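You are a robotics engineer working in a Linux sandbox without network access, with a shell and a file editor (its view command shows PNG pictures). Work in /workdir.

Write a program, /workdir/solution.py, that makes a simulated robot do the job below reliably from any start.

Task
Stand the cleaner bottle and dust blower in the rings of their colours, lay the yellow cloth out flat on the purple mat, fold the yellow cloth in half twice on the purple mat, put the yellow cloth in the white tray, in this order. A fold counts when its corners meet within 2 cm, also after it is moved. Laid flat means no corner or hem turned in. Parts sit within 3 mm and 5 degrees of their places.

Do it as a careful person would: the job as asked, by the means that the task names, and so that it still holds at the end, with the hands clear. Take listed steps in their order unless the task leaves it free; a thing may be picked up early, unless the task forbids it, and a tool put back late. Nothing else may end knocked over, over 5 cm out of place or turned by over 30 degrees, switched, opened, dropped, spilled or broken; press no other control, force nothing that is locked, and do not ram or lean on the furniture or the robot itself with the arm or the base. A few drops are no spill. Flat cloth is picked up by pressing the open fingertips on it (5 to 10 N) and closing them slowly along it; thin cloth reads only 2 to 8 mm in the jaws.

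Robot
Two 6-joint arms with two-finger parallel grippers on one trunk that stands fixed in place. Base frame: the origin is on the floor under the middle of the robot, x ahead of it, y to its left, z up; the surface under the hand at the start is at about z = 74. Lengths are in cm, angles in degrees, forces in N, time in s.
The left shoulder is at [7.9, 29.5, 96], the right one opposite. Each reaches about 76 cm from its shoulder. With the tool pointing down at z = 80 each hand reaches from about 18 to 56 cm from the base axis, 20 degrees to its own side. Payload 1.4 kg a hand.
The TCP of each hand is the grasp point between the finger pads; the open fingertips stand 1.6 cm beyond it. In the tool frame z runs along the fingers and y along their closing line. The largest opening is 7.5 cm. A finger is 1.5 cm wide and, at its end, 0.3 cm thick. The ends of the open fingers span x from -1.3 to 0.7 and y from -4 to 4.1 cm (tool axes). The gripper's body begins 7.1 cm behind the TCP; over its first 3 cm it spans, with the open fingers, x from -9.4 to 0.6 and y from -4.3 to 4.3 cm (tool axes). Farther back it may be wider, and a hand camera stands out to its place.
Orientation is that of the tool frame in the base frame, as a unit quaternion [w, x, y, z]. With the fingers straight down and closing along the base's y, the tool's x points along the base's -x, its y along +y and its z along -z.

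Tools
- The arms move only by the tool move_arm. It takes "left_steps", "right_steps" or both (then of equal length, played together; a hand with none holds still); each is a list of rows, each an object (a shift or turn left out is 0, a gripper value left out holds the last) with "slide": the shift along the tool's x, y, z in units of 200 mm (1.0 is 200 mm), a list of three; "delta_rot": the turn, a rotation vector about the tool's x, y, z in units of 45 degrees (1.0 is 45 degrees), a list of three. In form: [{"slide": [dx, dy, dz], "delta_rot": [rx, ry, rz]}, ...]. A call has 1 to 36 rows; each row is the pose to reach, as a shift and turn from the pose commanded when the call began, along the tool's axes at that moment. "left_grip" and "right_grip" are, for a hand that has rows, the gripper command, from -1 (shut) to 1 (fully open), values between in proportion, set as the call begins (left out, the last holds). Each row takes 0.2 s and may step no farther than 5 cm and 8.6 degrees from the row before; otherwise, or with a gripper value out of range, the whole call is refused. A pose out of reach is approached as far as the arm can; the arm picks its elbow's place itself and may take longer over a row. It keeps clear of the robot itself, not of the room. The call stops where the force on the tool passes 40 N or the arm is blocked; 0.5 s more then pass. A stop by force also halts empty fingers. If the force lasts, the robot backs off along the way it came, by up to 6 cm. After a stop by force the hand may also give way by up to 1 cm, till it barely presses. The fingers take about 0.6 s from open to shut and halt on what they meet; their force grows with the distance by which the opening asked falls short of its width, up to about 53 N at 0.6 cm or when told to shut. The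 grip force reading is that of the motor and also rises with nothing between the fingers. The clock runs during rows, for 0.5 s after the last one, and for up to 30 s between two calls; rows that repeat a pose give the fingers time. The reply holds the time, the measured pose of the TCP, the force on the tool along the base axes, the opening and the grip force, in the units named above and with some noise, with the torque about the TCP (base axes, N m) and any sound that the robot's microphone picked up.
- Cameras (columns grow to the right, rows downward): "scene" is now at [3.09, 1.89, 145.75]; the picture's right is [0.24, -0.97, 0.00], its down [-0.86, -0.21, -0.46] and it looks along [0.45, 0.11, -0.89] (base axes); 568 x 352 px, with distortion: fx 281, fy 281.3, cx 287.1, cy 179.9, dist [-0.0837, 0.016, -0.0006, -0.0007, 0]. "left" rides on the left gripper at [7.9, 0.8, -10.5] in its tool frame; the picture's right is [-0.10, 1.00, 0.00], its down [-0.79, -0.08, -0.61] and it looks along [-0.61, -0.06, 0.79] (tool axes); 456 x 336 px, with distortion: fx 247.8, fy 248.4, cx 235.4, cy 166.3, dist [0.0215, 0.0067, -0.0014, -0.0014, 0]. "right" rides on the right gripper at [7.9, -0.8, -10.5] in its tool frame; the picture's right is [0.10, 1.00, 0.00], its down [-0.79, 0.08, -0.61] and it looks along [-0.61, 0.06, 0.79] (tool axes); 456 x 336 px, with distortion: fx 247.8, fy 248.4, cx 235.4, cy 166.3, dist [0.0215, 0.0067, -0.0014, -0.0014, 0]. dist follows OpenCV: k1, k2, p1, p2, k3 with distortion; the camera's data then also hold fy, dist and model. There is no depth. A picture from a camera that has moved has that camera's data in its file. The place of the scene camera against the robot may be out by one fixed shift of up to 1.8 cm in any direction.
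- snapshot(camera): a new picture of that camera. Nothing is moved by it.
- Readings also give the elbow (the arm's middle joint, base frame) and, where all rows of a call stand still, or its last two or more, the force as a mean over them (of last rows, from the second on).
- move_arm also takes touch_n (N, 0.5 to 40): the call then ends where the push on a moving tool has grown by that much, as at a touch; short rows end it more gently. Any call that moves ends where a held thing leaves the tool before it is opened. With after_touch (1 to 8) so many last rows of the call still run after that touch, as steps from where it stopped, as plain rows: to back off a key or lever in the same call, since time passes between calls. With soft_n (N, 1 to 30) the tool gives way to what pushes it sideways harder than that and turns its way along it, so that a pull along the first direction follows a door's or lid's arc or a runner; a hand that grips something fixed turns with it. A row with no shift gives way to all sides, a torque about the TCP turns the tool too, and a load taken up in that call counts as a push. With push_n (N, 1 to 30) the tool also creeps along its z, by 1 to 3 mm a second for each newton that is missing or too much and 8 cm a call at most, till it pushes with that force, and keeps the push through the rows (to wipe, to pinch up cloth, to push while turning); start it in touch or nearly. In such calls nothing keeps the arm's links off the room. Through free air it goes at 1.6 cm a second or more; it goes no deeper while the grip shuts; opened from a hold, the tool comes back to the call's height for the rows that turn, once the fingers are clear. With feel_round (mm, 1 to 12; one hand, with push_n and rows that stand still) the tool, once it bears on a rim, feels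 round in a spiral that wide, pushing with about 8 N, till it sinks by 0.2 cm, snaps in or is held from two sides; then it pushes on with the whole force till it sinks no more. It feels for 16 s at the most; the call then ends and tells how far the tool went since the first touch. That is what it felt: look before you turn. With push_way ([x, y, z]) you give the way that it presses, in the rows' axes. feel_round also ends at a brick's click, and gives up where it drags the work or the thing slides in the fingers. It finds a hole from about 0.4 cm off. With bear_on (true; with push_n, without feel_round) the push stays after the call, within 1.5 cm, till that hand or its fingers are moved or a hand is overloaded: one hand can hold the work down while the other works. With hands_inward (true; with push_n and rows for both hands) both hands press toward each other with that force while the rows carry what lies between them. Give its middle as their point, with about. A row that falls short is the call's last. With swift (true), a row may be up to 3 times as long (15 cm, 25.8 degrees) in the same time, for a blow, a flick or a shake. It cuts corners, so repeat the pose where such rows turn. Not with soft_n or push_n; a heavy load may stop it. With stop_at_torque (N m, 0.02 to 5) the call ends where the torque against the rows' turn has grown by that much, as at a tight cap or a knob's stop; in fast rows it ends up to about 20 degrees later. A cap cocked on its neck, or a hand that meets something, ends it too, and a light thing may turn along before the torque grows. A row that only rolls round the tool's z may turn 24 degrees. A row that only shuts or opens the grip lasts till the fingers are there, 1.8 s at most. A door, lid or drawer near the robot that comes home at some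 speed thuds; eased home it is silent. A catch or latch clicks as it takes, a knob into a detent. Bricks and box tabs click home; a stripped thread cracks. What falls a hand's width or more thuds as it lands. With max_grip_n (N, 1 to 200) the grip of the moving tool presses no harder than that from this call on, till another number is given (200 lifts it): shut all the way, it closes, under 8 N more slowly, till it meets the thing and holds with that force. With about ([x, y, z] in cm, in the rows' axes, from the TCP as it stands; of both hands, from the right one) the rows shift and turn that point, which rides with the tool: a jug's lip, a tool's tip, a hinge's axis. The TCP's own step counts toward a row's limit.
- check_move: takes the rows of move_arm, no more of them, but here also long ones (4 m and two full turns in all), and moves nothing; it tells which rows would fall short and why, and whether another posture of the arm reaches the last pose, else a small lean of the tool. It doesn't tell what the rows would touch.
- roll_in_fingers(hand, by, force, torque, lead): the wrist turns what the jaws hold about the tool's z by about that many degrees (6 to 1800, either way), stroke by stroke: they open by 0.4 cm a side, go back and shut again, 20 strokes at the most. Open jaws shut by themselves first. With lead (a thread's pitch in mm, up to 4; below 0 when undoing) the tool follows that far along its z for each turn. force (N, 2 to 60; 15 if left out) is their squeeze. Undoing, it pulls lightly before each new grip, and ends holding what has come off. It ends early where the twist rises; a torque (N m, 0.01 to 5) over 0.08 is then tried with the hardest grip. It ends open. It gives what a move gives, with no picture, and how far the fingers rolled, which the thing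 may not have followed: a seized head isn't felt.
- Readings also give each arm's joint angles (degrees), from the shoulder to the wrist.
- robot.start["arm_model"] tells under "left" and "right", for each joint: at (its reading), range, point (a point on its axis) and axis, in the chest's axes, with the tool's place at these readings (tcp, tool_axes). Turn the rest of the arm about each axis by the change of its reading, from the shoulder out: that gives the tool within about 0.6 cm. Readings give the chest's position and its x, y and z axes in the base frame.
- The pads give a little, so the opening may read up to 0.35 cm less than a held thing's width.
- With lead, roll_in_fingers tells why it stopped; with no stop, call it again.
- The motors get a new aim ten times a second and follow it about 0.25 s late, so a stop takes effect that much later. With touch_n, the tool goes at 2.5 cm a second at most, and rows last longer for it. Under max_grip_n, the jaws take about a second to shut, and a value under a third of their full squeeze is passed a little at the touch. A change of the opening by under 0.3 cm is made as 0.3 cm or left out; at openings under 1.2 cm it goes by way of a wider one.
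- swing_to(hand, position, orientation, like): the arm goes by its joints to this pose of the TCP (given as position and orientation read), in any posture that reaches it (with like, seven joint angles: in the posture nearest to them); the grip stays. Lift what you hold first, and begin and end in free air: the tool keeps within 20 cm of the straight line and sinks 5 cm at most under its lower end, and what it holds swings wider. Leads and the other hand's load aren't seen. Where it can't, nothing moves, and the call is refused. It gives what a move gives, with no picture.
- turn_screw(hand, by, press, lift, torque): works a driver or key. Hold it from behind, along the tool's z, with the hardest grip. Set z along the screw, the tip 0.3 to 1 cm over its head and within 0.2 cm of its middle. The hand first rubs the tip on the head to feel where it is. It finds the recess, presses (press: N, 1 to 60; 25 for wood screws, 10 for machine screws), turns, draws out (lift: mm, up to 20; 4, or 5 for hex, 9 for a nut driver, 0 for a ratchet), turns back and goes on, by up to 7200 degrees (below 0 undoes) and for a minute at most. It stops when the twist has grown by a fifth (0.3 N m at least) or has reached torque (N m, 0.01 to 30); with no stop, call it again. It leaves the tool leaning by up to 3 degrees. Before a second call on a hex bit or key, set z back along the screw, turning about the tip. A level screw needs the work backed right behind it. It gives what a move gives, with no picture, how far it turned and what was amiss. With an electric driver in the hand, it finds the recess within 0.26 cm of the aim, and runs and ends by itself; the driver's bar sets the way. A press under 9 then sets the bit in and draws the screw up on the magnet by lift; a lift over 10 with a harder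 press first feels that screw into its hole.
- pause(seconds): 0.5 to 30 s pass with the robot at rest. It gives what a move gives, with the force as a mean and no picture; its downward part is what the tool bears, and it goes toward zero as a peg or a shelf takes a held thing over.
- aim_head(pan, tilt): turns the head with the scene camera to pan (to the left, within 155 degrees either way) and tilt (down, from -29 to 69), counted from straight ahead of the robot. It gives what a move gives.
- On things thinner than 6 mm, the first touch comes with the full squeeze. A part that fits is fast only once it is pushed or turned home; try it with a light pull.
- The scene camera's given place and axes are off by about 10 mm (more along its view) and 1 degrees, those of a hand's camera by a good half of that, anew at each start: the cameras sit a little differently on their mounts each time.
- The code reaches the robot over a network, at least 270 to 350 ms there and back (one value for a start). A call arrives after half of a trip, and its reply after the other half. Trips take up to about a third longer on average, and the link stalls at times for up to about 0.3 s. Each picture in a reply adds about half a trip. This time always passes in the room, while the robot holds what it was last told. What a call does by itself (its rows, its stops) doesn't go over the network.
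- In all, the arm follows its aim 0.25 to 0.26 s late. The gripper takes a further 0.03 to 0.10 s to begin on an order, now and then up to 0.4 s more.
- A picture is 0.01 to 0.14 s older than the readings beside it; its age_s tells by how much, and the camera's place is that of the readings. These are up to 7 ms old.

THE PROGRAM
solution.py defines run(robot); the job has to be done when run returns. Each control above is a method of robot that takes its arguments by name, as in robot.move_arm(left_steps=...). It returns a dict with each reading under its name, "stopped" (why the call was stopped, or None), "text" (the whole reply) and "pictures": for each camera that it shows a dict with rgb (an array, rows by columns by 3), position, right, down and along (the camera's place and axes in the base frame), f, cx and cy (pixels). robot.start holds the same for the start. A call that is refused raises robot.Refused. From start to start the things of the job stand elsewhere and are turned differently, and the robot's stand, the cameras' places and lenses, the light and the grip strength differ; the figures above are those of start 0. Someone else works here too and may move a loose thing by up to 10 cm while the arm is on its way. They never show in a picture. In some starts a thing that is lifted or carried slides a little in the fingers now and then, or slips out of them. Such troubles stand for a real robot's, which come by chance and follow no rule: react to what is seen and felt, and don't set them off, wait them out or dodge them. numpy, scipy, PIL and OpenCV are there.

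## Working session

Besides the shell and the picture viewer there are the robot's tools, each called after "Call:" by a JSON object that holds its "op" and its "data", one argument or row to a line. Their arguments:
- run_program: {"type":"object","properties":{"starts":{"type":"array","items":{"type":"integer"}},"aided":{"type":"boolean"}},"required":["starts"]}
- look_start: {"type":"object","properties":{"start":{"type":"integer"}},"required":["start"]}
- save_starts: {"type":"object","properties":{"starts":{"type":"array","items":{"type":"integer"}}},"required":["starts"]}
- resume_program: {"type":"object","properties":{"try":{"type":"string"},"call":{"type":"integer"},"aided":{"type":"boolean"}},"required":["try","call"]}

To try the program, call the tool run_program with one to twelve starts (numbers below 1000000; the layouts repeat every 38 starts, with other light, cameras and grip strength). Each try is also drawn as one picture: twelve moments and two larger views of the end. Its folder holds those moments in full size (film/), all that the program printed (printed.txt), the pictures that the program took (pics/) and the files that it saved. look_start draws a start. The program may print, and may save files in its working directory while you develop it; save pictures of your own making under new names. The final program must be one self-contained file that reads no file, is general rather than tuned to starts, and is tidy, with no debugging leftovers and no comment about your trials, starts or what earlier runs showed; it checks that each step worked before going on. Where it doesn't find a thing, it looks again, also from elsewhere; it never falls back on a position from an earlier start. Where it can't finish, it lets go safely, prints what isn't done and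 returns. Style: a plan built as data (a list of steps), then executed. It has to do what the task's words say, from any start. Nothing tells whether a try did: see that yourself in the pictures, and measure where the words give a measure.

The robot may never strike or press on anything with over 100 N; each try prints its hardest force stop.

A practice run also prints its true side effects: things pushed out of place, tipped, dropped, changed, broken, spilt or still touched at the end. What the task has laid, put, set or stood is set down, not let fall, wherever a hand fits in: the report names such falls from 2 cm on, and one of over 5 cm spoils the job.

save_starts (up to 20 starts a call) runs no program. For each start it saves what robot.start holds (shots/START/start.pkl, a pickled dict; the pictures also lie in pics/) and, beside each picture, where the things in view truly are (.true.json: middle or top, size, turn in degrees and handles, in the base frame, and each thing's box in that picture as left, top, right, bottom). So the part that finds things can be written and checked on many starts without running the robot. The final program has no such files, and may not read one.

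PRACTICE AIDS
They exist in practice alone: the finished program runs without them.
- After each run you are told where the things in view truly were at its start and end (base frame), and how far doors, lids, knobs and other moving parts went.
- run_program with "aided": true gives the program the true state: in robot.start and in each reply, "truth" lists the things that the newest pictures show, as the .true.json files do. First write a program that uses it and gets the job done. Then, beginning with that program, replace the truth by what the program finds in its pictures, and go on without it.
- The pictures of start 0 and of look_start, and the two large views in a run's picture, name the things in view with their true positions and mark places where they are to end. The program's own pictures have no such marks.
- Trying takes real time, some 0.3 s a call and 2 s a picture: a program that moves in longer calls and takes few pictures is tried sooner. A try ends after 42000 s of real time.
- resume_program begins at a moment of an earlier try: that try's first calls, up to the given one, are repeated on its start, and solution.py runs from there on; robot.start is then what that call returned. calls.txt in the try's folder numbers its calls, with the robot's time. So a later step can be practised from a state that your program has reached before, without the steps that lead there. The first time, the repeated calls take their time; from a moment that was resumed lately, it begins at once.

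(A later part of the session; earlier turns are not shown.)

```bash
cd /workdir && cat dev/hooks.py dev/x.py dev/y.py dev/b.sh dev/e44.py dev/e45.py dev/e30.py
```

```text
import pickle, time, sys, os
TAGS = []; TAG = [None]; WORK = []
LOG = []
OUT = open('dbg.txt', 'w')
np.set_printoptions(suppress=True, linewidth=220, precision=2)
def dbg(*a): print('[%d]' % len(LOG), *a, file=OUT, flush=True)
_call = Rig.call
def _logged(self, name, **kw):
    t0 = time.time()
    r = _call(self, name, **kw)
    LOG.append((name, {k: (v if not k.endswith('_steps') else len(v)) for k, v in kw.items()}, {k: v for k, v in r.items() if k != 'text'}, time.time() - t0))
    if name == 'snapshot':
        f = sys._getframe(1); names = []
        while f and len(names) < 1:
            if f.f_code.co_name not in ('look', 'sheet', 'overview', 'g', 'call', '<lambda>'): names.append(f.f_code.co_name)
            f = f.f_back
        TAGS.append((TAG[0] or names[0], len(LOG))); TAG[0] = None
        c = next((t for t in r.get('truth', []) if 'cloth' in t['name']), None)
        if c and kw['camera'] == 'scene' and WORK and WORK[0].tray and WORK[1:]: dbg('  <%s>' % TAGS[-1][0], cloth_text(c))
    for k, v in r.items():
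        if 'out of reach' in k: dbg('   REACH', k[:10], v[:120])
    if r.get('stopped') and not (kw.get('touch_n') and 'as much as was asked' in r['stopped']): dbg('   STOPPED', r['stopped'][:150])
    return r
Rig.call = _logged
def truth(robot, key, top=False):
    for r in [l[2] for l in LOG[::-1]] + [robot.start]:
        for t in r.get('truth', []):
            if key in t['name'] and ('top' in t) == top: return t
def dump(robot, extra=None):
    pickle.dump(dict(start=robot.start, log=LOG, extra=extra), open('log.pkl', 'wb'))
def short(v):
    if isinstance(v, Shape): return v.name
    if isinstance(v, View): return '<%s>' % getattr(v, 'name', '')
    if isinstance(v, np.ndarray):
        if v.shape == (3, 3): return 'R(z=%s)' % v[:, 2].round(2)
        return str(v.round(2)) if v.size < 13 else '<%s>' % (v.shape,)
    if isinstance(v, (tuple, list)): return '(' + ', '.join(short(x) for x in v[:6]) + ')'
    if isinstance(v, dict): return '{' + ', '.join(f'{short(k)}: {short(x)}' for k, x in v.items()) + '}'
    if isinstance(v, (float, np.floating)): return '%.2f' % v
    return str(v)[:40]
def trace(cls, *names, args=False):
    for name in names:
        def make(f, name):
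            def g(self, *a, **k):
                t0 = time.process_time(); r = f(self, *a, **k)
                dbg(name, short(a) if args else '', '->', short(r), '(%.1fs)' % (time.process_time() - t0) if time.process_time() - t0 > 1 else ''); return r
            return g
        setattr(cls, name, make(getattr(cls, name), name))
def save_state(w, name):
    sv = w.survey
    pickle.dump(dict(state=sv.state, prior=sv.prior, mounts=sv.mounts, tray=w.tray, poses={t.name: p for t, p in w.poses.items()}, told={h: a.told for h, a in w.arms.items()},
                     start={k: v for k, v in w.rig.robot.start.items() if k in ('arm_model', 'chest position')}, call=len(LOG)), open(name + '.pkl', 'wb'))
    dbg('saved', name)
def load_state(robot, path):
    S = pickle.load(open('/workdir/runs/' + path + '.pkl', 'rb'))
    robot.start.update(S['start'])
    w = Worker(robot); sv = w.survey; sv.state, sv.prior, sv.mounts, w.tray = S['state'], S['prior'], S['mounts'], S['tray']
    for t in RINGS:
        if t.name in S['poses']: w.poses[t] = S['poses'][t.name]
    for h, a in w.arms.items(): a.offsets = sv.state[sv.PARTS[h]][:6]; a.told = S['told'][h]
    return w
def now(): return next((l[2]['t'] for l in LOG[::-1] if 't' in l[2]), 0)
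def own(C):
    w = WORK[0]; tm = truth(w.rig.robot, 'mat', True); C = np.array(C, float)
    return at(w.survey.from_mat((C[:, :2] - tm['top'][:2]) @ turn([0, 0, 45 * round(w.survey.mat_yaw / 45)])[:2, :2]), C[:, 2] - 74) if tm else C
def cloth_text(c):
    C = own(c['own_corners'])
    return 't=%.0f open %.2f top %.1f ' % (now(), c['lies_open'], c['top_z'] - 74) + ' '.join('(%.1f %.1f %.1f)' % tuple(p) for p in C) + ' sides ' + str(length(C - np.roll(C, -1, 0)).round(1))
def peek(tag, cam='scene'):
    TAG[0] = tag; return WORK[0].survey.look(cam)
def after(cls, name, f):
    old = getattr(cls, name)
    def g(self, *a, **k):
        r = old(self, *a, **k); f(self, r, *a, **k); return r
    setattr(cls, name, g)
def before(cls, name, f):
    old = getattr(cls, name)
    def g(self, *a, **k):
        f(self, *a, **k); return old(self, *a, **k)
    setattr(cls, name, g)
def start_number(): return int(os.getcwd().split('start')[-1])
def watch_margin(w, ways, **k):
    for h, way in ways.items():
        rows = in_steps([w.tips(h)], zip(way), 4, 20); m = [w.margin(h, [w.reaching(h, r[0])]) for r in rows]
        if min(m) < 0.3: dbg('   margin', h, '%.1f' % min(m), 'at', rows[int(np.argmin(m))][0][0])
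before(Worker, 'sweep', watch_margin)
import traceback
def true_cloth():
    c = next((t for t in LOG[-1][2].get('truth', []) if 'cloth' in t['name']), None)
    return (own(c['own_corners']), c) if c else (None, None)
def gaps_text(kind):
    C, c = true_cloth()
    if C is None: return ''
    D = length(C[:, None] - C[None])
    if kind == 1:
        pairs = min((((0, 1), (2, 3)), ((0, 3), (1, 2))), key=lambda p: max(D[q] for q in p))
        out = []
        for a, b in sorted(pairs, key=lambda q: -C[q[0], 1]):
            if C[a, 2] < C[b, 2]: a, b = b, a
            out.append('%.2f (%.1f %.1f %.1f)' % (D[a, b], *(C[a] - C[b])))
        return 'max %.2f  L %s R %s' % (max(D[q] for q in pairs), *out)
    m = C.mean(0) * [1, 1, 0]
    return 'max %.2f ' % D.max() + ' '.join('(%.1f %.1f %.1f)' % tuple(p - m) for p in C[np.argsort(-C[:, 2])])
def quad_text(s, q):
    t = 'sides %s ragged %.1f blunt %.1f mid %s yaw %.0f' % (q.sides.round(1), q.ragged, q.blunt, s.on_bench(q.middle).round(1), bearing(q.ahead) - s.survey.mat_yaw)
    return t
_sb = Setback.__init__
def _setback(self, *a):
    f = sys._getframe(1); names = []
    while f and len(names) < 4: names.append(f.f_code.co_name); f = f.f_back
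    dbg('  !! SETBACK', *a, '<'.join(names)); Exception.__init__(self, *a)
Setback.__init__ = _setback
def _init(s, r, robot):
    if not WORK: WORK.append(s)
after(Worker, '__init__', _init)
def _stood(s, r, thing):
    dbg('== stood', thing.name, 't=%.0f' % now())
    if thing is BLOWER: WORK.append(1); save_state(s.worker, 'stood')
after(Stander, 'stand', _stood)
def announce(cls, *names):
    for n in names: before(cls, n, lambda s, *a, n=n, **k: dbg('-- %s' % n, short([x for x in a if isinstance(x, (float, int, str))]), 't=%.0f' % now()))
announce(Spreader, 'trail', 'fetch', 'lay_forward', 'lay_backward', 'open_out')
announce(Draper, 'put_down')
announce(Folder, 'fold_away', 'fold_across', 'draw_into_tray')
after(Draper, 'pinch', lambda s, r, points, axes, *a, **k: dbg('   pinched', ' '.join('%s %s yaw %.0f lean %.0f gap %.2f' % (h, s.on_bench(p).round(1), wrap(bearing(axes[h][:2, 1]) - 90), math.degrees(math.acos(min(1, -axes[h][2, 2]))), s.arms[h].gap) for h, p in points.items())))
def _flat(s, r, sheet):
    q = Quad(sheet, s.survey.mat_yaw); dbg('   flat?', r, 'share %.2f' % sheet.share, quad_text(s, q))
    if r: dbg('== FLAT t=%.0f' % now(), cloth_text(true_cloth()[1]) if true_cloth()[1] else ''); save_state(s.worker, 'flat')
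after(Spreader, 'is_flat', _flat)
after(Spreader, 'hems_of', lambda s, r, sheet: dbg('   hems', ' '.join('%.1f:%s-%s' % (f, s.on_bench(sheet.points[a]).round(), s.on_bench(sheet.points[b]).round()) for f, a, b in r[:3])))
_lying = Folder.lying
def lying(s, depth, width, leeway, what):
    caller = sys._getframe(1).f_code.co_name
    TAG[0] = what.replace(' ', '_'); sb = s.survey_bench
    def spy():
        sheet = sb(); dbg('   lying', what, quad_text(s, Quad(sheet, s.survey.mat_yaw)))
        if (caller, what) == ('fold_away', 'folded'): dbg('== FOLD1' if leeway < 3 else '== rough1', gaps_text(1))
        if (caller, what) == ('fold_across', 'folded twice'): dbg('== FOLD2' if leeway < 3 else '== rough2', gaps_text(2))
        return sheet
    s.survey_bench = spy
    try: return _lying(s, depth, width, leeway, what)
    finally: del s.survey_bench
Folder.lying = lying
after(Folder, 'in_compartment', lambda s, r: dbg('== TRAY', r, gaps_text(2), 't=%.0f' % now()))
def _corner(s, r, place, hems, reach, on_mat=False):
    C, c = true_cloth()
    if C is not None:
        k = length(C[:, :2] - r).argmin(); dbg('   corner', LOG[-1][1].get('camera'), 'guess off', (place - C[k, :2]).round(1), 'seen off', (r - C[k, :2]).round(2), 'z %.1f' % C[k, 2])
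after(Sheet, 'corner_near', _corner)
def resumed(robot, state):
    w = load_state(robot, state); WORK.append(1)
    for a in w.arms.values(): a.told = a.read; a.adrift = True
    w.rig.move({h: a.goal for h, a in w.arms.items()})
    return w
def run_number(): return int(os.getcwd().split('/')[-1].split('_')[0])
whole = run
def guarded(f):
    def run(robot):
        try: f(robot)
        except (Trouble, Setback) as e: dbg('TROUBLE', e); peek('trouble')
        except Exception: dbg('CRASH', traceback.format_exc())
        finally: dbg('== END t=%.0f' % now()); dump(robot, TAGS)
    return run


def _front(s, r, corners, way, level):
    C, c = true_cloth(); F = np.c_[way, left_of(way)]; t = ''
    for p in r:
        t += ' | seen %s' % (p @ F).round(1)
        if C is not None:
            near = C[length(C[:, :2] - p) < 9]; t += ''.join(' (%.1f %.1f %.1f)' % (*((q[:2] - p) @ F), q[2]) for q in near)
    dbg('   front', t)
after(Folder, 'front', _front)
before(Folder, 'draw', lambda s, places, corners, way, depth, shifts, level: dbg('   draw', depth, (shifts @ np.c_[way, left_of(way)]).round(1).tolist()))
def corners_now(d, tag='c'):
    peek(tag); return true_cloth()[0]
def true_quad(d):
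    C = corners_now(d)[:, :2]; m = C.mean(0)
    return C[[np.argmax((C - m) @ heading(a)) for a in (-135, -45, 45, 135)]]
def mid_fold(d, P, way=-1, inset=1.5, lean=8, lift=20.5, end=None, drag=4, opening=4.5, force=10):
    "P: near right, far right, far left, near left"
    mids = {'right': P[:2].mean(0), 'left': P[2:].mean(0)}; left = unit(mids['left'] - mids['right'])
    points = {h: mids[h] - s * inset * left for h, s in SIGN.items()}
    axes = {h: facing(bearing(-s * left), lean) for h, s in SIGN.items()}
    d.rig.move({h: d.worker.route(h, d.touching(points[h], axes[h], 5)) for h in HANDS}, opening=opening, hold=1, max_grip_n=200)
    d.rig.move({h: d.touching(points[h], axes[h], 0.8) for h in HANDS}, step=1.2, exact=True); d.settle(HANDS, force)
    d.bear_down(HANDS, force, hold=7, opening=0); d.held.update(HANDS); Q = true_quad(d)
    dbg('pinch', *['%s gap %.2f far-near %.2f' % (h, d.arms[h].gap, length(Q[b] - d.arms[h].pose[0][:2]) - length(Q[a] - d.arms[h].pose[0][:2])) for h, a, b in (('left', 3, 2), ('right', 0, 1))])
    span = d.apart(); x0, y0 = d.on_bench((d.place_of("left") + d.place_of("right")) / 2)
    def st(*S): return {h: [d.above(d.spot(x, y + s * (span + e) / 2), z, facing(d.survey.mat_yaw - 90 * s, lean)) for x, y, z, e in S] for h, s in SIGN.items()}
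    end = end or (33 if way < 0 else 50); top = end - way * (17.7 + drag)
    d.carry(st((x0, y0, 10, 0), ((x0 + top) / 2, 0, lift, 0.2), (top - 2 * way, 0, lift, 0.2)), step=2, hold=2)
    dbg('hanging', corners_now(d, 'hang').round(1).tolist())
    d.carry(st((top, 0, 17, 0.2), (top + way * 13, 0, 5, 0.2), (end - way, 0, 2, 0.2), (end, 0, 1.5, 0)), step=1.6, hold=1)
    corners_now(d, 'laid'); dbg('laid', gaps_text(1))
    d.rig.grip(HANDS, 3); d.rise(HANDS); d.worker.park(); corners_now(d, 'fold1'); dbg('== FOLD1', gaps_text(1))
def probe(d, h, p, axes, opening, force, tag, lift=5, back=True, **kw):
    w = d.worker
    w.travel(h, d.touching(p, axes, 5), opening=opening, hold=1, max_grip_n=200)
    d.rig.move({h: d.touching(p, axes, 1.0)}, step=1.2, exact=True); d.settle([h], force); h0 = d.height(h)
    d.bear_down([h], force, hold=8, opening=0, **kw); g0 = d.arms[h].gap
    w.sweep({h: [d.above(d.place_of(h), lift, axes)]}, step=1.5)
    peek(tag); dbg('>>', tag, 'opening', opening, 'force', force, 'h %.2f' % h0, 'gap', g0, d.arms[h].gap)
    if back:
        d.lower([h], 0.2); d.bear_down([h], 5, hold=5, opening=opening); d.rise([h], 6)
def pre_ridge(d, h, p, yaw, opening, lean=10):
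    axes = facing(yaw, lean); w = d.worker
    w.travel(h, d.touching(p, axes, 5), opening=opening, hold=1, max_grip_n=200)
    d.rig.move({h: d.touching(p, axes, 0.9)}, step=1.2, exact=True); d.settle([h], 6)
    d.bear_down([h], 6, hold=8, opening=0); dbg('ridge gap', d.arms[h].gap)
    w.sweep({h: [d.above(d.place_of(h), 1.0, axes)]}, step=1); d.rig.grip([h], 3); d.rise([h], 7)
def hem_pairs(d):
    C = corners_now(d)[:, :2]; k = min(((0, 1, 2, 3), (0, 3, 1, 2)), key=lambda p: length(C[p[0]] - C[p[1]]))
    return sorted([C[list(k[:2])].mean(0), C[list(k[2:])].mean(0)], key=lambda p: -p[1])
def ridge_fold(d, S, N, lift=7, opening=7.5, at_share=0.5, tip=1.5, roll=35, top=19.5, drag=4, end=7, lean=5):
    w, h = d.worker, 'left'; n = unit(N - S); left = left_of(n); axes = facing(bearing(n), lean)
    probe(d, h, S + 1.5 * n, axes, opening, 8, 'spine', lift=lift, back=False); peek('spine', h)
    d.lower([h], lift - 3); d.rig.grip([h], 4.5)
    w.sweep({h: [d.above(d.place_of(h), 9, axes)]}); peek('ridge', h); peek('ridge')
    c = S + (N - S) * at_share - 0.8 * n
    w.sweep({h: [d.above(c, 9, axes)]}); w.sweep({h: [d.above(c, tip, axes)]}, step=1.5, exact=True); peek('around', h)
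    d.rig.grip([h], 0); dbg('ridge gap', d.arms[h].gap); peek('shut', h)
    e = c + end * left; s = e - (16 + drag) * left
    rolled = lambda a: turn(at(n, 0) * a) @ axes
    w.sweep({h: [d.above(c, 10, axes), d.above((c + s) / 2, top, axes), d.above(s - 2 * left, top, axes)]}, step=2, hold=2); peek('hang'); peek('hang', h); dbg('hang', gaps_text(2))
    w.sweep({h: [d.above(s, 15, rolled(-roll / 3)), d.above(s + 11 * left, 5, rolled(-roll)), d.above(e - left, 2, rolled(-roll)), d.above(e, 1.2, rolled(-roll))]}, step=1.6, hold=1)
    peek('laid'); dbg('laid', gaps_text(2)); peek('laid', h)
    d.rig.grip([h], 3); w.sweep({h: [d.above(e + 4 * left, 4, rolled(-roll)), d.above(e + 6 * left, 10, axes)]}); peek('free', h); w.park(); peek('fold2'); dbg('== FOLD2', gaps_text(2))

def to_tray(d, place, axes, up=8, end=8.4):
    w = d.worker; base = facing(w.tray[1], 0).T; rel = facing(d.survey.mat_yaw, 0).T @ axes
    way = [(w.in_tray((CLOTH_SPOT[0], aside), height), facing(w.tray[1], 0) @ rel) for aside, height in ((-20, up - 2), (-15, up), (-3, up), (3, 5), (end - .8, 2.6), (end, 1.6))]
    ahead = [tips for tips in way if (tips[0][:2] - place)[1] > 3]
    w.sweep({'left': [d.above(place + [0, 1], 2, axes)] + ahead}, step=1.5, hold=1); peek('in'); dbg('in', gaps_text(2), d.arms['left'].gap)
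def tray_across(d, opening=4.5):
    w = d.worker; q = Quad(d.survey_bench(), 0); p = q.corners[2:].mean(0) - 1.5 * q.left; axes = facing(bearing(-q.left), 8)
    probe(d, 'left', p, axes, opening, 8, 'edge', lift=2, back=False); dbg('pinched', gaps_text(2)); peek('edge', 'left')
    to_tray(d, p, axes, end=7)
    d.lower(['left'], 1.0); d.bear_down(['left'], 4, hold=3); d.bear_down(['left'], 4, hold=5, opening=opening + .5); d.rise(['left'], 8); peek('tray', 'left'); w.park(); peek('tray'); dbg('== TRAY', gaps_text(2))
def edge_axes(inward, way, lean, roll):
    return turn(at(left_of(inward), 0) * -roll) @ facing(bearing(way * left_of(inward)), lean)
def pair_choice(d, paths, inward, roll):
    w = d.worker; opts = {}
    for h in HANDS:
        opts[h] = []
        for way in (1, -1):
            for lean in (-25, -12, 0, 10, 20, 30, 40):
                ax = edge_axes(inward[h], way, lean, roll); P = [d.touching(paths[h][0][0], ax, 0)] + [w.reaching(h, d.above(p, z, ax)) for p, z in paths[h][1:]]
                m = min(min(w.arms[h].slack(p) / 4 for p in P), 2)
                if m > 0.5: opts[h].append((m, ax, lean, [w.arms[h].balls(p) for p in P]))
    best = [(min(a[0], b[0], *(room_between(x, y) - ARMS_APART for x, y in zip(a[3], b[3]))) - 0.004 * (abs(a[2] - 8) + abs(b[2] - 8)), a[1], b[1], a[2], b[2]) for a in opts['left'] for b in opts['right']]
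    best = max(best, key=lambda b: b[0]); dbg('choice %.1f' % best[0], best[3:], [round(wrap(bearing(a[:2, 1]) - 90)) for a in best[1:3]])
    return dict(zip(HANDS, best[1:3]))
def edge_fold(d, ends, v, kind, opening=4, out=0.5, roll=7, force=7, lift=20, ahead=6, drag=4, stretch=0.3, tilt=0, shift=0, slack=1.8):
    w = d.worker; u = unit(ends['right'] - ends['left']); inward = {'left': u, 'right': -u}
    v = left_of(u) * np.sign(left_of(u) @ v)
    points = {h: ends[h] + (opening / 2 - out) * inward[h] + shift * v for h in HANDS}; top = ahead - 17 - drag
    axes = pair_choice(d, {h: [(points[h], 0), (points[h] + (top - 2) * v, lift), (points[h] + ahead * v, 0)] for h in HANDS}, inward, roll)
    d.rig.move({h: w.route(h, d.touching(points[h] - 3 * inward[h], axes[h], 7)) for h in HANDS}, opening=opening, max_grip_n=200)
    d.rig.move({h: d.touching(points[h], axes[h], 2.5) for h in HANDS}, step=1.5, hold=1)
    d.rig.move({h: d.touching(points[h], axes[h], 0.9) for h in HANDS}, step=1.2, exact=True); d.settle(HANDS, force)
    for h in HANDS: peek('down', h); dbg(h, 'off', (d.arms[h].pose[0] + TIP * d.arms[h].pose[1][:, 2])[:2] - points[h], 'h %.2f' % d.height(h))
    if slack: d.bear_down(HANDS, force, {h: slack * inward[h] for h in HANDS}, hold=2)
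    d.bear_down(HANDS, force, hold=7, opening=0); d.held.update(HANDS)
    dbg('gaps', [d.arms[h].gap for h in HANDS])
    for h in HANDS: peek('shut', h)
    here = {h: d.place_of(h) for h in HANDS}; hinge = at(left_of(v), 0)
    def st(*S): return {h: [d.above(here[h] + k * v - e / 2 * inward[h], z, turn(hinge * t) @ axes[h]) for k, z, e, t in S] for h in HANDS}
    d.carry(st((0, 3, 0, 0), (0, 10, stretch, 0)), step=1.5); peek('half')
    d.carry(st((top / 2, lift, stretch, 0), (top - 2, lift, stretch, 0)), step=2, hold=2)
    dbg('hanging', corners_now(d, 'hang').round(1).tolist(), [d.arms[h].gap for h in HANDS])
    for h in HANDS: peek('hang', h)
    d.carry(st((top, 16.5, stretch, 0), (top + 13, 5, stretch, tilt), (ahead - 1, 2.2, stretch, tilt), (ahead, 1.6, 0, tilt)), step=1.6, hold=1)
    corners_now(d, 'laid'); dbg('laid', gaps_text(kind))
    for h in HANDS: peek('laid', h)
    d.rig.grip(HANDS, 3); d.held.clear(); w.sweep(st((ahead, 3.5, 1, tilt), (ahead, 9, 5, 0)))
    for h in HANDS: peek('free', h)
    w.park(); corners_now(d, 'fold%d' % kind); dbg('== FOLD%d' % kind, gaps_text(kind))

def tent_fold(d, S, N, lift=9, opening=4, tip=1.5, roll=35, top=19.5, drag=4, end=7, lean=5, toward=3, pull=0):
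    w, h = d.worker, 'left'; n = unit(N - S); left = left_of(n); axes = facing(bearing(n), lean); side = facing(bearing(-left), 8)
    probe(d, h, S + (opening / 2 - .5) * n, side, opening, 7, 'spine', lift=1.5, back=False); dbg('pinched', gaps_text(1))
    p = d.place_of(h) + toward * n
    w.sweep({h: [d.above(p, lift, side)]}, step=1.5); peek('tent'); peek('tent', h); dbg('tent', gaps_text(1))
    d.rig.grip([h], 3); w.sweep({h: [d.above(p, lift + 4, side)]})
    c = (S + N) / 2 - pull * n
    w.sweep({h: [d.above(c, lift + 3, axes)]}, opening=5); peek('ridge', h); peek('ridge')
    w.sweep({h: [d.above(c, tip, axes)]}, step=1.5, exact=True); peek('around', h)
    d.rig.grip([h], 0); dbg('ridge gap', d.arms[h].gap); peek('shut', h)
    lay_packet(d, c, n, axes, roll, top, drag, end)
def lay_packet(d, c, n, axes, roll=35, top=19.5, drag=4, end=7):
    w, h = d.worker, 'left'; left = left_of(n)
    e = c + end * left; s = e - (16 + drag) * left
    rolled = lambda a: turn(at(n, 0) * a) @ axes
    w.sweep({h: [d.above(c, 10, axes), d.above((c + s) / 2, top, axes), d.above(s - 2 * left, top, axes)]}, step=2, hold=2); peek('hang'); dbg('hang', gaps_text(2))
    w.sweep({h: [d.above(s, 15, rolled(-roll / 3)), d.above(s + 11 * left, 5, rolled(-roll)), d.above(e - left, 2, rolled(-roll)), d.above(e, 1.2, rolled(-roll))]}, step=1.6, hold=1)
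    peek('laid'); dbg('laid', gaps_text(2))
    d.rig.grip([h], 3); w.sweep({h: [d.above(e + 4 * left, 4, rolled(-roll)), d.above(e + 6 * left, 10, axes)]}); peek('free', h); w.park(); peek('fold2'); dbg('== FOLD2', gaps_text(2))
def nudge(d, points, shifts, kind, force=4, opening=3, yaw=None, lean=8, tag='nudge'):
    w = d.worker; axes = {h: facing(d.survey.mat_yaw if yaw is None else yaw * SIGN[h], lean) for h in points}
    for h in points: axes[h] = w.reaching(h, d.above(points[h] + shifts[h], 0, axes[h]))[1]
    d.rig.move({h: w.route(h, d.touching(points[h], axes[h], 4)) for h in points}, opening=opening, hold=1)
    d.rig.move({h: d.touching(points[h], axes[h], 1.2) for h in points}, step=1.2, exact=True); d.settle(list(points), force)
    p0 = {h: d.arms[h].pose[0] for h in points}; C0 = corners_now(d, 'pre')
    d.slide(shifts, force); F = [d.arms[h].force.tolist() for h in points]
    moved = {h: (d.arms[h].pose[0] - p0[h]) for h in points}
    d.rise(list(points), 5); C1 = corners_now(d, 'post'); order = np.lexsort((-C0[:, 2], -np.round(C0[:, 1] - C0[:, 1].mean(), -1)))
    dbg('>>', tag, 'moved', *[v[:2].round(1) for v in moved.values()], 'F', *[f[2] for f in F], 'corners', ' '.join('(%.1f %.1f)' % tuple(v[:2]) for v in (C1 - C0)[order]), gaps_text(kind))
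#!/bin/bash
cd /workdir; cat src/*.py dev/hooks.py dev/x.py dev/y.py dev/$1.py > solution.py; python -m py_compile solution.py && echo built
after(Draper, 'carry', lambda s, r, *a, **k: peek('carry'))
after(Draper, 'hover', lambda s, r, h, *a, **k: peek('hover', 'left') if k.get('opening') == 5 else 0)
def go(robot):
    w = resumed(robot, '018_start0/stood'); d = Folder(w)
    quad = d.lying(HALF, SIDE, 3.5, "folded")
    d.match({"left": 0.14, "right": 0.86}, quad.corners[[3, 0]], -quad.ahead, 0.3); d.survey_bench(); dbg(gaps_text(1))
    d.fold_across(); d.draw_into_tray()
run = guarded(go)
def eye(d, h, target, yaw, lean, height, tag):
    axes = facing(yaw, lean); d.worker.travel(h, d.touching(target + 3 * heading(yaw), axes, height), opening=7.5, hold=1); peek(tag, h)
def go(robot):
    w = resumed(robot, '018_start0/stood'); d = Folder(w); q = Quad(d.survey_bench(), 0); dbg(gaps_text(1))
    for amount, force, yaw, opening in ((-3, 1, 0, 3), (2, 1, 0, 3), (-2, 1, -90, 0), (2, 1, -90, 0), (-2, 4, -90, 3), (2, 4, -90, 3), (-2, 4, 0, 0), (2.5, 4, 0, 0), (-1.5, 1, 0, 0), (1, 1, 0, 0)):
        back = 13 if amount < 0 else 7
        P = {'left': q.corners[3] + back * q.ahead - 5 * q.left, 'right': q.corners[0] + back * q.ahead + 5 * q.left}
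        nudge(d, P, {h: -amount * q.ahead for h in HANDS}, 1, force=force, yaw=yaw, opening=opening, tag='%s N%s y%s o%s' % (amount, force, yaw, opening))
        if force == 1 and yaw == 0:
            eye(d, 'left', q.corners[3], -30, 10, 5, 'eye'); eye(d, 'right', q.corners[0], 30, 10, 5, 'eye')
    d.survey_bench()
run = guarded(go)
run = guarded(whole)
```

```bash
cd /workdir && cat src/30_survey.py && ls runs | tail -30 && cat dev/g.py dev/v.py dev/seq.py dev/s.sh
```

```text
# ---------------------------------------------------------------- calibration against the mat

MAT = np.array([69.2, 49.2])                    # depth and width
TIP_SEEN = np.array([0.62, 3.95, 1.32])        # the corner of an open finger that its camera sees as its end


def mat_border(view):
    """Pixels where the purple meets its pale border."""
    mask = cv2.morphologyEx(view.colour("purple").astype(np.uint8), cv2.MORPH_OPEN, np.ones((3, 3)))
    green = view.smooth[..., 1]
    found = [np.zeros((0, 2))]
    for outline in outlines(mask, 300):
        pixels, normals = outline[::4], outward(outline)[::4]
        edge, rise = steepest(green, pixels, normals, 3)
        inside, outside = sample(green, edge - 3 * normals), sample(green, edge + 1.5 * normals)
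        keep = view.shows(edge, 5) & (rise > 0.07 * inside) & (outside > 1.2 * inside)
        keep &= sample(view.saturation, edge + 1.5 * normals) < 0.3
        found.append(edge[keep])
    return np.vstack(found)


def finger_ends(views):
    """The ends of both open fingers, which stay dark while the room behind them changes."""
    light = np.mean([view.value for view in views], 0)
    floor = np.percentile(light[230:], 30)
    mask = cv2.morphologyEx((light < (floor + np.median(light[60:200])) / 2).astype(np.uint8), cv2.MORPH_OPEN, np.ones((3, 3)))
    count, labels, stats, _ = cv2.connectedComponentsWithStats(mask[:235])
    fingers = sorted((k for k in range(1, count) if stats[k, 1] + stats[k, 3] == 235), key=lambda k: -stats[k, 4])[:2]
    ends = []
    for k in sorted(fingers, key=lambda k: stats[k, 0]):
        v = stats[k, 1]
        u = int(np.flatnonzero(labels[v] == k).mean())
        if not (90 < v < 200 and 100 < u < 370):
            return None
        patch = cv2.resize(light[v - 8:v + 16, u - 12:u + 12], None, fx=4, fy=4, interpolation=cv2.INTER_CUBIC)
        shape = outlines(patch < (np.median(patch[:16]) + np.percentile(patch[-24:], 10)) / 2)
        if not shape:
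            return None
        ends.append((shape[0][shape[0][:, 1] <= shape[0][:, 1].min() + 5].mean(0) + 0.5) / 4 - 0.5 + [u - 12, v - 8])
    return np.array(ends) if len(ends) == 2 else None


class Survey:
    """Finds the joints' offsets, the cameras' mounts and the mat's place from pictures of its border."""

    PARTS = {"left": slice(0, 12), "right": slice(12, 24), "scene": slice(24, 33), "mat": slice(33, 37)}
    ARM_SPREAD = [1.0, 1.0, 1.5, 2.0, 2.0, 2.0, 0.6, 0.6, 0.8, 0.7, 0.7, 0.7]
    SPREAD = np.array(ARM_SPREAD * 2 + [0.8, 0.8, 1.2, 1.0, 1.0, 1.0, 1.0, 1.0, 1.0] + [30, 30, 30, 0.3])

    def __init__(self, rig):
        self.rig = rig
        self.state = np.zeros(37)
        self.prior = np.zeros(37)
        self.state[36] = self.prior[36] = 74.0
        self.borders = []
        self.fingers = {}
        self.mounts = {}

    @property
    def table(self):
        return self.state[36]

    @property
    def mat_middle(self):
        return self.state[33:35]

    @property
    def mat_yaw(self):
        return self.state[35]

    def to_mat(self, xy):
        return (np.asarray(xy)[..., :2] - self.mat_middle) @ turn([0, 0, self.mat_yaw])[:2, :2]

    def from_mat(self, xy):
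        return np.asarray(xy, float) @ turn([0, 0, self.mat_yaw])[:2, :2].T + self.mat_middle

    def camera(self, view, state):
        """True place and axes of the camera that took a picture."""
        part = state[self.PARTS[view.name]]
        position, axes = view.given
        if view.name == "scene":
            return position + axes @ part[:3] + part[6:], axes @ turn(part[3:6])
        true = self.rig.arms[view.name].linkage.forward(view.joints + part[:6])
        change = true[1] @ view.tool[1].T
        return true[0] + change @ (position + axes @ part[6:9] - view.tool[0]), change @ axes @ turn(part[9:])

    def view(self, name, picture):
        view = View(picture)
        view.name = name
        if name in HANDS:
            arm = self.rig.arms[name]
            view.joints, view.tool, view.hand_pose, view.gap = arm.joints, arm.read, arm.pose, arm.gap
            self.mounts.setdefault(name, ((view.given[0] - arm.read[0]) @ arm.read[1], arm.read[1].T @ view.given[1]))
        view.position, view.axes = self.camera(view, self.state)
        return view

    def look(self, name):
        return self.view(name, self.rig.call("snapshot", camera=name)["pictures"][name])

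    def add(self, view):
        """Takes a picture into the calibration."""
        pixels = mat_border(view)
        if len(pixels) > 20:
            self.borders.append((view, view.local_rays(pixels)))

    def add_fingers(self, views):
        """Takes the fingertips of one hand into the calibration, from several of its pictures."""
        ends = finger_ends(views)
        if ends is not None:
            self.fingers[views[0].name] = views[0].local_rays(ends)

    def tips_seen(self, hand, state):
        """Both open fingertips in the axes of their camera."""
        part = state[self.PARTS[hand]]
        position, axes = self.mounts[hand]
        return (TIP_SEEN * [[1, -1, 1], [1, 1, 1]] - position - axes @ part[6:9]) @ axes @ turn(part[9:])

    def border_misses(self, view, rays, state):
        """By how many pixels each ray misses each of the mat's four edges, and where it meets the table."""
        position, axes = self.camera(view, state)
        frame = turn([0, 0, state[35]])
        origin = (position - state[[33, 34, 36]]) @ frame
        rays = rays @ axes.T @ frame
        normals = unit(np.array([[origin[2], 0, side * MAT[0] / 2 - origin[0]] for side in (1, -1)] +
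                                [[0, origin[2], side * MAT[1] / 2 - origin[1]] for side in (1, -1)]))
        return rays @ normals.T * view.focal, origin[:2] - rays[:, :2] * origin[2] / np.minimum(rays[:, 2:], -1e-3)

    def find_mat(self, view):
        """First guess of the mat's place: the rectangle that runs through most of the border."""
        points = view.on_plane(mat_border(view), self.table)[:, :2]
        inside = view.on_plane(np.argwhere(view.colour("purple"))[::25, ::-1], self.table)[:, :2]
        if len(points) < 40 or len(inside) < 100:
            return False
        middle = np.median(inside, 0)
        shifts = np.arange(-25, 25, 0.5)
        best = (0,)
        for yaw in bearing(middle) + np.arange(-44, 45):
            frame = turn([0, 0, yaw])[:2, :2]
            local = (points - middle) @ frame
            votes = [np.exp(-((np.abs(local[:, k] - shifts[:, None]) - MAT[k] / 2) / 1.5) ** 2).sum(1) -
                     len(points) * (np.abs(((inside - middle) @ frame)[:, k] - shifts[:, None]) > MAT[k] / 2 + 3).mean(1)
                     for k in (0, 1)]
            best = max(best, (votes[0].max() + votes[1].max(), yaw, *(middle + frame @ shifts[[v.argmax() for v in votes]])))
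        self.state[33:36] = self.prior[33:36] = best[2], best[3], best[1]
        return best[0] > 30

    def solve(self, scales=(16, 8, 4, 2, 1, 0.7, 0.7)):
        """Robust least squares over all pictures so far; gives the typical miss in pixels."""
        for scale in scales:
            normal = np.diag(self.SPREAD ** -2.0)
            slope = normal @ (self.state - self.prior)
            seen = []
            for name, misses, sigma in self.terms(scale):
                columns = np.r_[self.PARTS[name], self.PARTS["mat"]]
                miss = misses(self.state)
                change = np.array([misses(self.state + 1e-3 * np.eye(37)[k]) - miss for k in columns]) * 1e3
                weight = 1 / sigma ** 2 / (1 + (miss / scale) ** 2) ** 2 if sigma > 1 else np.full(len(miss), sigma ** -2)
                normal[np.ix_(columns, columns)] += change * weight @ change.T
                slope[columns] += change @ (weight * miss)
                seen.append(miss)
            self.state = self.state - np.linalg.solve(normal, slope)
        for hand in HANDS:
            self.rig.arms[hand].offsets = self.state[self.PARTS[hand]][:6]
        return np.median(np.abs(np.concatenate(seen)))

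    def terms(self, scale):
        for view, rays in self.borders:
            misses, spots = self.border_misses(view, rays, self.state)
            beyond = np.abs(spots) > MAT / 2 + scale
            edge = (np.abs(misses) + 1e3 * beyond[:, [1, 1, 0, 0]]).argmin(1)
            pick = np.arange(len(rays)), edge
            yield view.name, lambda s, v=view, r=rays, p=pick: self.border_misses(v, r, s)[0][p], 4.0
        for hand, rays in self.fingers.items():
            yield hand, lambda s, h=hand, r=rays: 250 * (unit(self.tips_seen(h, s)) - r).ravel(), 0.8
052_start27
052_start3
052_start4
052_start5
052_start6
052_start7
052_start8
052_start9
053_start8
054_start0
055_start0
056_start0
057_start0
058_start0
059_start0
060_start0
061_start0
062_start0
063_start0
064_start0
065_start0
066_start0
067_start0
068_start0
069_start0
070_start0
071_start0
072_start0
073_start0
074_start0
# usage: g.py run [xscale] [ccols] [substring filters]: montage of tagged pictures
import sys,pickle,numpy as np
sys.path.insert(0,'/workdir/dev')
from mont import mont
scale=.75; cols=4; runs=[]; filt=[]
for a in sys.argv[1:]:
    if a[0]=='x' and a[1] in '.0123': scale=float(a[1:])
    elif a[0]=='c' and a[1:].isdigit(): cols=int(a[1:])
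    elif '_start' in a: runs.append(a)
    else: filt.append(a)
ims=[];labs=[]
for run in runs:
    D=pickle.load(open(f'/workdir/runs/{run}/log.pkl','rb')); L=D['log']
    for tag,n in D['extra']:
        c=L[n-1][1]['camera']
        if filt and not any((f==tag+':'+c or f==tag or (f.endswith('*') and tag.startswith(f[:-1])) or f==':'+c) for f in filt): continue
        im=L[n-1][2]['pictures'][c]['rgb']
        ims.append(np.ascontiguousarray(np.array(__import__('cv2').resize(im[40:280,122:448],(456,336))) if c=='scene' else im[::-1,::-1])); labs.append(f'{run[9:]} {n} {tag}')
mont(ims,'/workdir/view/a.png',cols,scale,labs)
# usage: v.py [xscale] [ccols] run:call ...
import sys,pickle,numpy as np
sys.path.insert(0,'/workdir/dev')
from mont import mont
scale=1;cols=3;ims=[];labs=[];C={}
for a in sys.argv[1:]:
    if a[0]=='x': scale=float(a[1:])
    elif a[0]=='c': cols=int(a[1:])
    else:
        run,ns=a.split(':'); run=run if '_' in run else run+'_start0'
        L=C.setdefault(run,pickle.load(open(f'/workdir/runs/{run}/log.pkl','rb'))['log'])
        for n in ns.split(','):
            l=L[int(n)-1]; c=l[1]['camera']; im=l[2]['pictures'][c]['rgb']
            ims.append(np.ascontiguousarray(np.array(__import__('cv2').resize(im[70:250,170:414],(456,336),interpolation=2)) if c=='scene' else im[::-1,::-1])); labs.append(f'{run} {n}')
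mont(ims,'/workdir/view/a.png',cols,scale,labs)
# usage: seq.py N runs...: first N bench pictures of each run, one row each
import sys,pickle,numpy as np,cv2
sys.path.insert(0,'/workdir/dev')
from mont import mont
N=int(sys.argv[1]); ims=[];labs=[]; skip=int(sys.argv[2])
for run in sys.argv[3:]:
    D=pickle.load(open(f'/workdir/runs/{run}/log.pkl','rb')); L=D['log']
    P=[(t,n) for t,n in D['extra'] if L[n-1][1]['camera']=='scene' and t in('survey_bench','flat','folded','folded_twice','in_compartment','spy','trouble')][skip:skip+N]
    for t,n in P:
        im=L[n-1][2]['pictures']['scene']['rgb']; ims.append(np.ascontiguousarray(cv2.resize(im[70:270,170:420],(375,300),interpolation=cv2.INTER_CUBIC))); labs.append(f'{run[9:]} {n}')
    for _ in range(N-len(P)): ims.append(np.zeros((300,375,3),np.uint8)); labs.append('')
mont(ims,'/workdir/view/a.png',N,min(1,1900/375/N),labs)
#!/bin/bash
# short log of runs
for r in "$@"; do echo "#### $r"; grep -E "^\[[0-9]+\] (--|==|  !!|   flat\?|   STOPPED|   REACH|   lying|CRASH|TROUBLE|   unbr)" runs/$r/dbg.txt | grep -v "stood\|trail" | sed -e 's/the commanded pose is now.*//' -e 's/stopped in row//' -e 's/ragged/r/; s/blunt/b/; s/share//; s/sides//; s/False/F/' | cut -c1-150; done
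```

```bash
cd /workdir && cat old/v2/85_fold.py; grep -H -E "== (FLAT|FOLD|TRAY|END)" runs/0[2-5]*/dbg.txt | sed -e 's/runs.//; s/.dbg.txt//' | cut -c1-150 | tail -70
```

```text
HALF = SIDE / 2 - 0.3       # the width of a folded half


class Folder(Draper):
    """Folds the flat cloth twice and draws it into the tray."""

    def lying(self, depth, width, leeway, what):
        """The edges of the cloth, if it lies on the mat with these measures."""
        quad = Quad(self.survey_bench(), self.survey.mat_yaw)
        if not (quad.measures(depth, width, leeway) and quad.ragged < 2 and self.on_mat(quad.corners)):
            raise Setback(f"the yellow cloth does not lie {what} on the mat")
        return quad

    def pat(self, places, way, stack):
        """Lets go, strokes the freed edge over to its place with the rear finger and pats it down."""
        opening = 3.0
        self.rig.grip(places, opening)
        self.held.clear()
        self.worker.sweep({hand: [self.above(place + (opening / 2 - short) * way, stack + height, self.worker.tips(hand)[1])
                                  for short, height in ((1.7, 0.6), (0.7, 0.3))] for hand, place in places.items()},
                          step=0.8, exact=True)
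        self.settle(places, 3)
        self.rise(places)

    def far_corners(self, quad, guess, reach):
        """The far corners as the hands' cameras see them; one that is hidden is taken to have moved like the other."""
        shifts = {}
        for hand, k in (("left", 2), ("right", 1)):
            try:
                shifts[hand] = self.sheet(hand).corner_near(guess[hand], quad.hems(k), reach, on_mat=True) - guess[hand]
            except Setback:
                pass
        return {hand: guess[hand] + shifts.get(hand, shifts.get(other(hand), 0)) for hand in HANDS}

    def fold_away(self):
        """Takes the near hem with both hands and lays it on the far one."""
        quad = self.lying(SIDE, SIDE, 1.6, "flat")
        self.pinch_hem({"left": quad.corners[3], "right": quad.corners[0]}, {"left": quad.hems(3), "right": quad.hems(0)}, tries=1)
        span = self.apart() + 0.2
        # Lifting the near hem draws the far one toward the robot, to where the hands reach it well.
        drawn = np.clip(self.on_bench(quad.corners[1:3].mean(0))[0] - 52, 6.5, 11.5)
        far = {"left": quad.corners[2] - drawn * quad.ahead, "right": quad.corners[1] - drawn * quad.ahead}
        leans = {hand: next((lean for lean in (20, 14, 8, 2, -4) if self.worker.margin(hand, [
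            self.touching(far[hand] - short * quad.ahead - sign * 0.8 * quad.left, facing(bearing(-sign * quad.left), lean), height)
            for short, height in ((0, 0), (0, 5), (4, 3), (8, 6))]) > 1.2), -10) for hand, sign in SIGN.items()}

        def hands_at(corners, *stations):
            left = unit(corners["left"] - corners["right"])
            middle = (corners["left"] + corners["right"]) / 2 - 0.3 * left
            return {hand: [self.above(middle + short * left_of(left) + sign * span / 2 * left, height, facing(bearing(-sign * left), leans[hand]))
                           for short, height in stations] for hand, sign in SIGN.items()}

        self.carry(hands_at({"left": quad.corners[3], "right": quad.corners[0]}, (-EDGE_DEPTH, drawn + 7.6)), step=2)
        for station, reach in (((17, 12.5), 4), ((8, 6), 3)):
            self.carry(hands_at(far, station), step=2, hold=1)
            far = self.far_corners(quad, far, reach)
        self.carry(hands_at(far, (4.6, 3.2), (2.6, 1.1)), step=1.6, hold=1)
        self.pat({hand: far[hand] - 0.8 * sign * quad.left for hand, sign in SIGN.items()}, quad.ahead, 0.5)
        self.lying(HALF, SIDE, 1.7, "folded")

    def pinch_left_edge(self, place, along, lean):
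        """Pinches all layers of an edge that has the cloth on its right."""
        inward = -left_of(along)
        axes = self.postures("left", place + EDGE_DEPTH * inward, along, lean, twists=(0,), both_ways=False)[0][1]
        self.hover("left", place + EDGE_DEPTH * inward, axes)
        place = place + (EDGE_DEPTH - 0.15 + self.sheet("left", 0.3).edge_offset(place, inward, 2.5)) * inward
        self.pinch({"left": place}, {"left": axes}, tries=1)
        return place, axes

    def fold_across(self):
        """Takes the left end of the strip and lays it on the right one."""
        quad = self.lying(HALF, SIDE, 1.7, "folded")
        inset = 5.3
        place, axes = self.pinch_left_edge(quad.corners[2] + inset * quad.hems(2)[0], quad.ahead, 25)
        drawn = np.clip(self.tray_side - 5 - self.on_bench(place)[1], 0, 3)
        self.carry({"left": [self.above(place + drawn * quad.left, 11, axes)]})
        guess = quad.corners[1] + (drawn + 4) * quad.left
        corner = self.sheet().corner_near(guess, quad.hems(1), 4, on_mat=True)
        edge, axes = corner + inset * quad.hems(1)[1], facing(bearing(quad.ahead), 38)
        self.carry({"left": [self.above(edge + 17 * quad.left, 13, axes)]}, step=2)
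        self.carry({"left": [self.above(edge + short * quad.left, height, axes) for short, height in ((4.4, 3.9), (2.4, 1.8))]},
                   step=1.6, hold=1)
        self.pat({"left": edge - 0.5 * quad.left}, -quad.left, 1.0)
        self.brush(Quad(self.survey_bench(), self.survey.mat_yaw))
        self.lying(HALF, HALF, 2.2, "folded twice")

    def brush(self, quad):
        """Strokes over the corner that hung free in the second fold and lands turned in."""
        way = heading(bearing(quad.ahead) - 120)
        corner, axes = quad.corners[0] + 1.4 * quad.ahead, facing(bearing(-way), 10)
        self.hover("right", corner - 13 * way, axes)
        self.worker.sweep({"right": [self.above(corner - far * way, height, axes)
                                     for far, height in ((13, 2.4), (10, 1.9), (-2, 1.9), (-3, 6))]}, step=1.2, exact=True)

    def in_compartment(self):
        """Whether the folded cloth lies in the tray's large compartment."""
        middle, yaw = self.worker.in_tray(CLOTH_SPOT), self.worker.tray[1]
        quad = Quad(Sheet(self.worker.overview(), self.survey, TRAY_FLOOR + 0.4), yaw)
        inside = np.abs((quad.corners - middle[:2]) @ turn([0, 0, yaw])[:2, :2]).max() < COMPARTMENT / 2 + 0.5
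        return inside and quad.measures(HALF, HALF, 2.8)

    def draw_into_tray(self):
        """Draws the cloth by its last fold over the tray's rim, so that its layers stay together."""
        worker, quad = self.worker, self.lying(HALF, HALF, 2.2, "folded twice")
        place, axes = self.pinch_left_edge(quad.corners[2:].mean(0), quad.ahead, 10)
        way = [(worker.in_tray((CLOTH_SPOT[0], aside), height), facing(worker.tray[1], 10))
               for aside, height in ((-20, 6), (-15, 8), (-3, 8), (3, 5), (7.6, 2.6), (8.4, 1.8))]
        ahead = [tips for tips in way if (tips[0][:2] - place) @ quad.left > 3]
        self.carry({"left": [self.above(place + quad.left, 2, axes)] + ahead}, step=1.5, hold=1)
        self.rig.grip(["left"], 3)
        self.rise(["left"], 10)
        if not self.in_compartment():
            raise Setback("the yellow cloth does not lie folded in the tray")
052_start0:[148] == FLAT t=328 t=328 open 0.97 top 1.5 (30.4 21.5 0.3) (65.0 20.3 1.1) (63.2 -15.0 0.5) (28.7 -11.8 1.4) sides [34.6 35.4 34.7 33.3]
052_start0:[175] == FOLD1 max 1.76  L 1.76 (-0.7 -0.8 1.4) R 1.10 (0.7 0.8 0.3)
052_start0:[235] == END t=532
052_start1:[395] == END t=1021
052_start10:[462] == END t=1178
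052_start2:[190] == FLAT t=423 t=423 open 0.99 top 2.0 (64.9 23.4 0.2) (66.1 -11.1 2.0) (33.1 -14.6 1.2) (30.0 19.9 1.5) sides [34.6 33.2 34.5 35.1]
052_start2:[217] == FOLD1 max 2.33  L 2.33 (-1.2 -1.9 0.6) R 0.94 (0.4 0.8 0.3)
052_start2:[409] == END t=960
052_start27:[369] == END t=933
052_start3:[383] == END t=960
052_start4:[417] == END t=1074
052_start5:[379] == END t=980
052_start6:[314] == FLAT t=751 t=751 open 0.99 top 1.2 (29.4 17.5 0.3) (64.5 18.2 0.2) (65.7 -16.7 0.2) (30.5 -16.9 1.2) sides [35.1 34.9 35.2 34.4]
052_start6:[597] == END t=1510
052_start7:[424] == END t=1144
052_start8:[395] == END t=951
052_start9:[193] == FLAT t=429 t=429 open 0.99 top 1.5 (29.5 17.9 0.8) (29.9 -17.0 0.1) (63.0 -19.4 0.1) (64.8 15.9 0.1) sides [34.9 33.2 35.4 35.4]
052_start9:[221] == FOLD1 max 2.17  L 1.72 (1.6 -0.5 0.4) R 2.17 (1.2 -0.2 1.8)
052_start9:[245] == FOLD2 max 4.17 (-1.6 1.0 2.5) (1.4 -1.4 0.7) (1.4 0.5 0.1) (-1.2 -0.1 0.1)
052_start9:[420] == FLAT t=1008 t=1008 open 0.99 top 0.9 (65.1 17.7 0.5) (30.4 16.6 0.1) (29.5 -17.2 0.1) (64.5 -17.6 0.1) sides [34.7 33.8 35.  35.3]
052_start9:[448] == FOLD1 max 2.13  L 2.13 (-0.2 -2.0 0.7) R 1.17 (-0.6 -0.0 1.0)
052_start9:[472] == FOLD2 max 3.55 (0.7 -0.0 3.5) (0.6 -0.5 2.4) (-0.9 0.5 1.3) (-0.3 0.1 0.1)
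052_start9:[487] == TRAY True max 3.67 (1.5 0.5 2.7) (0.5 -0.9 1.6) (-1.7 0.6 0.9) (-0.4 -0.2 0.5) t=1138
052_start9:[487] == END t=1138
053_start8:[96] == END t=452
054_start0:[11] == END t=354
055_start0:[11] == END t=354
056_start0:[19] == FOLD1 max 1.39  L 1.14 (0.3 -0.0 1.1) R 1.39 (0.3 -0.8 1.1)
056_start0:[19] == END t=373
057_start0:[19] == FOLD1 max 2.16  L 0.41 (-0.0 -0.1 0.4) R 2.16 (-0.4 1.6 1.4)
057_start0:[19] == END t=373
058_start0:[47] == END t=440
059_start0:[39] == END t=456
```

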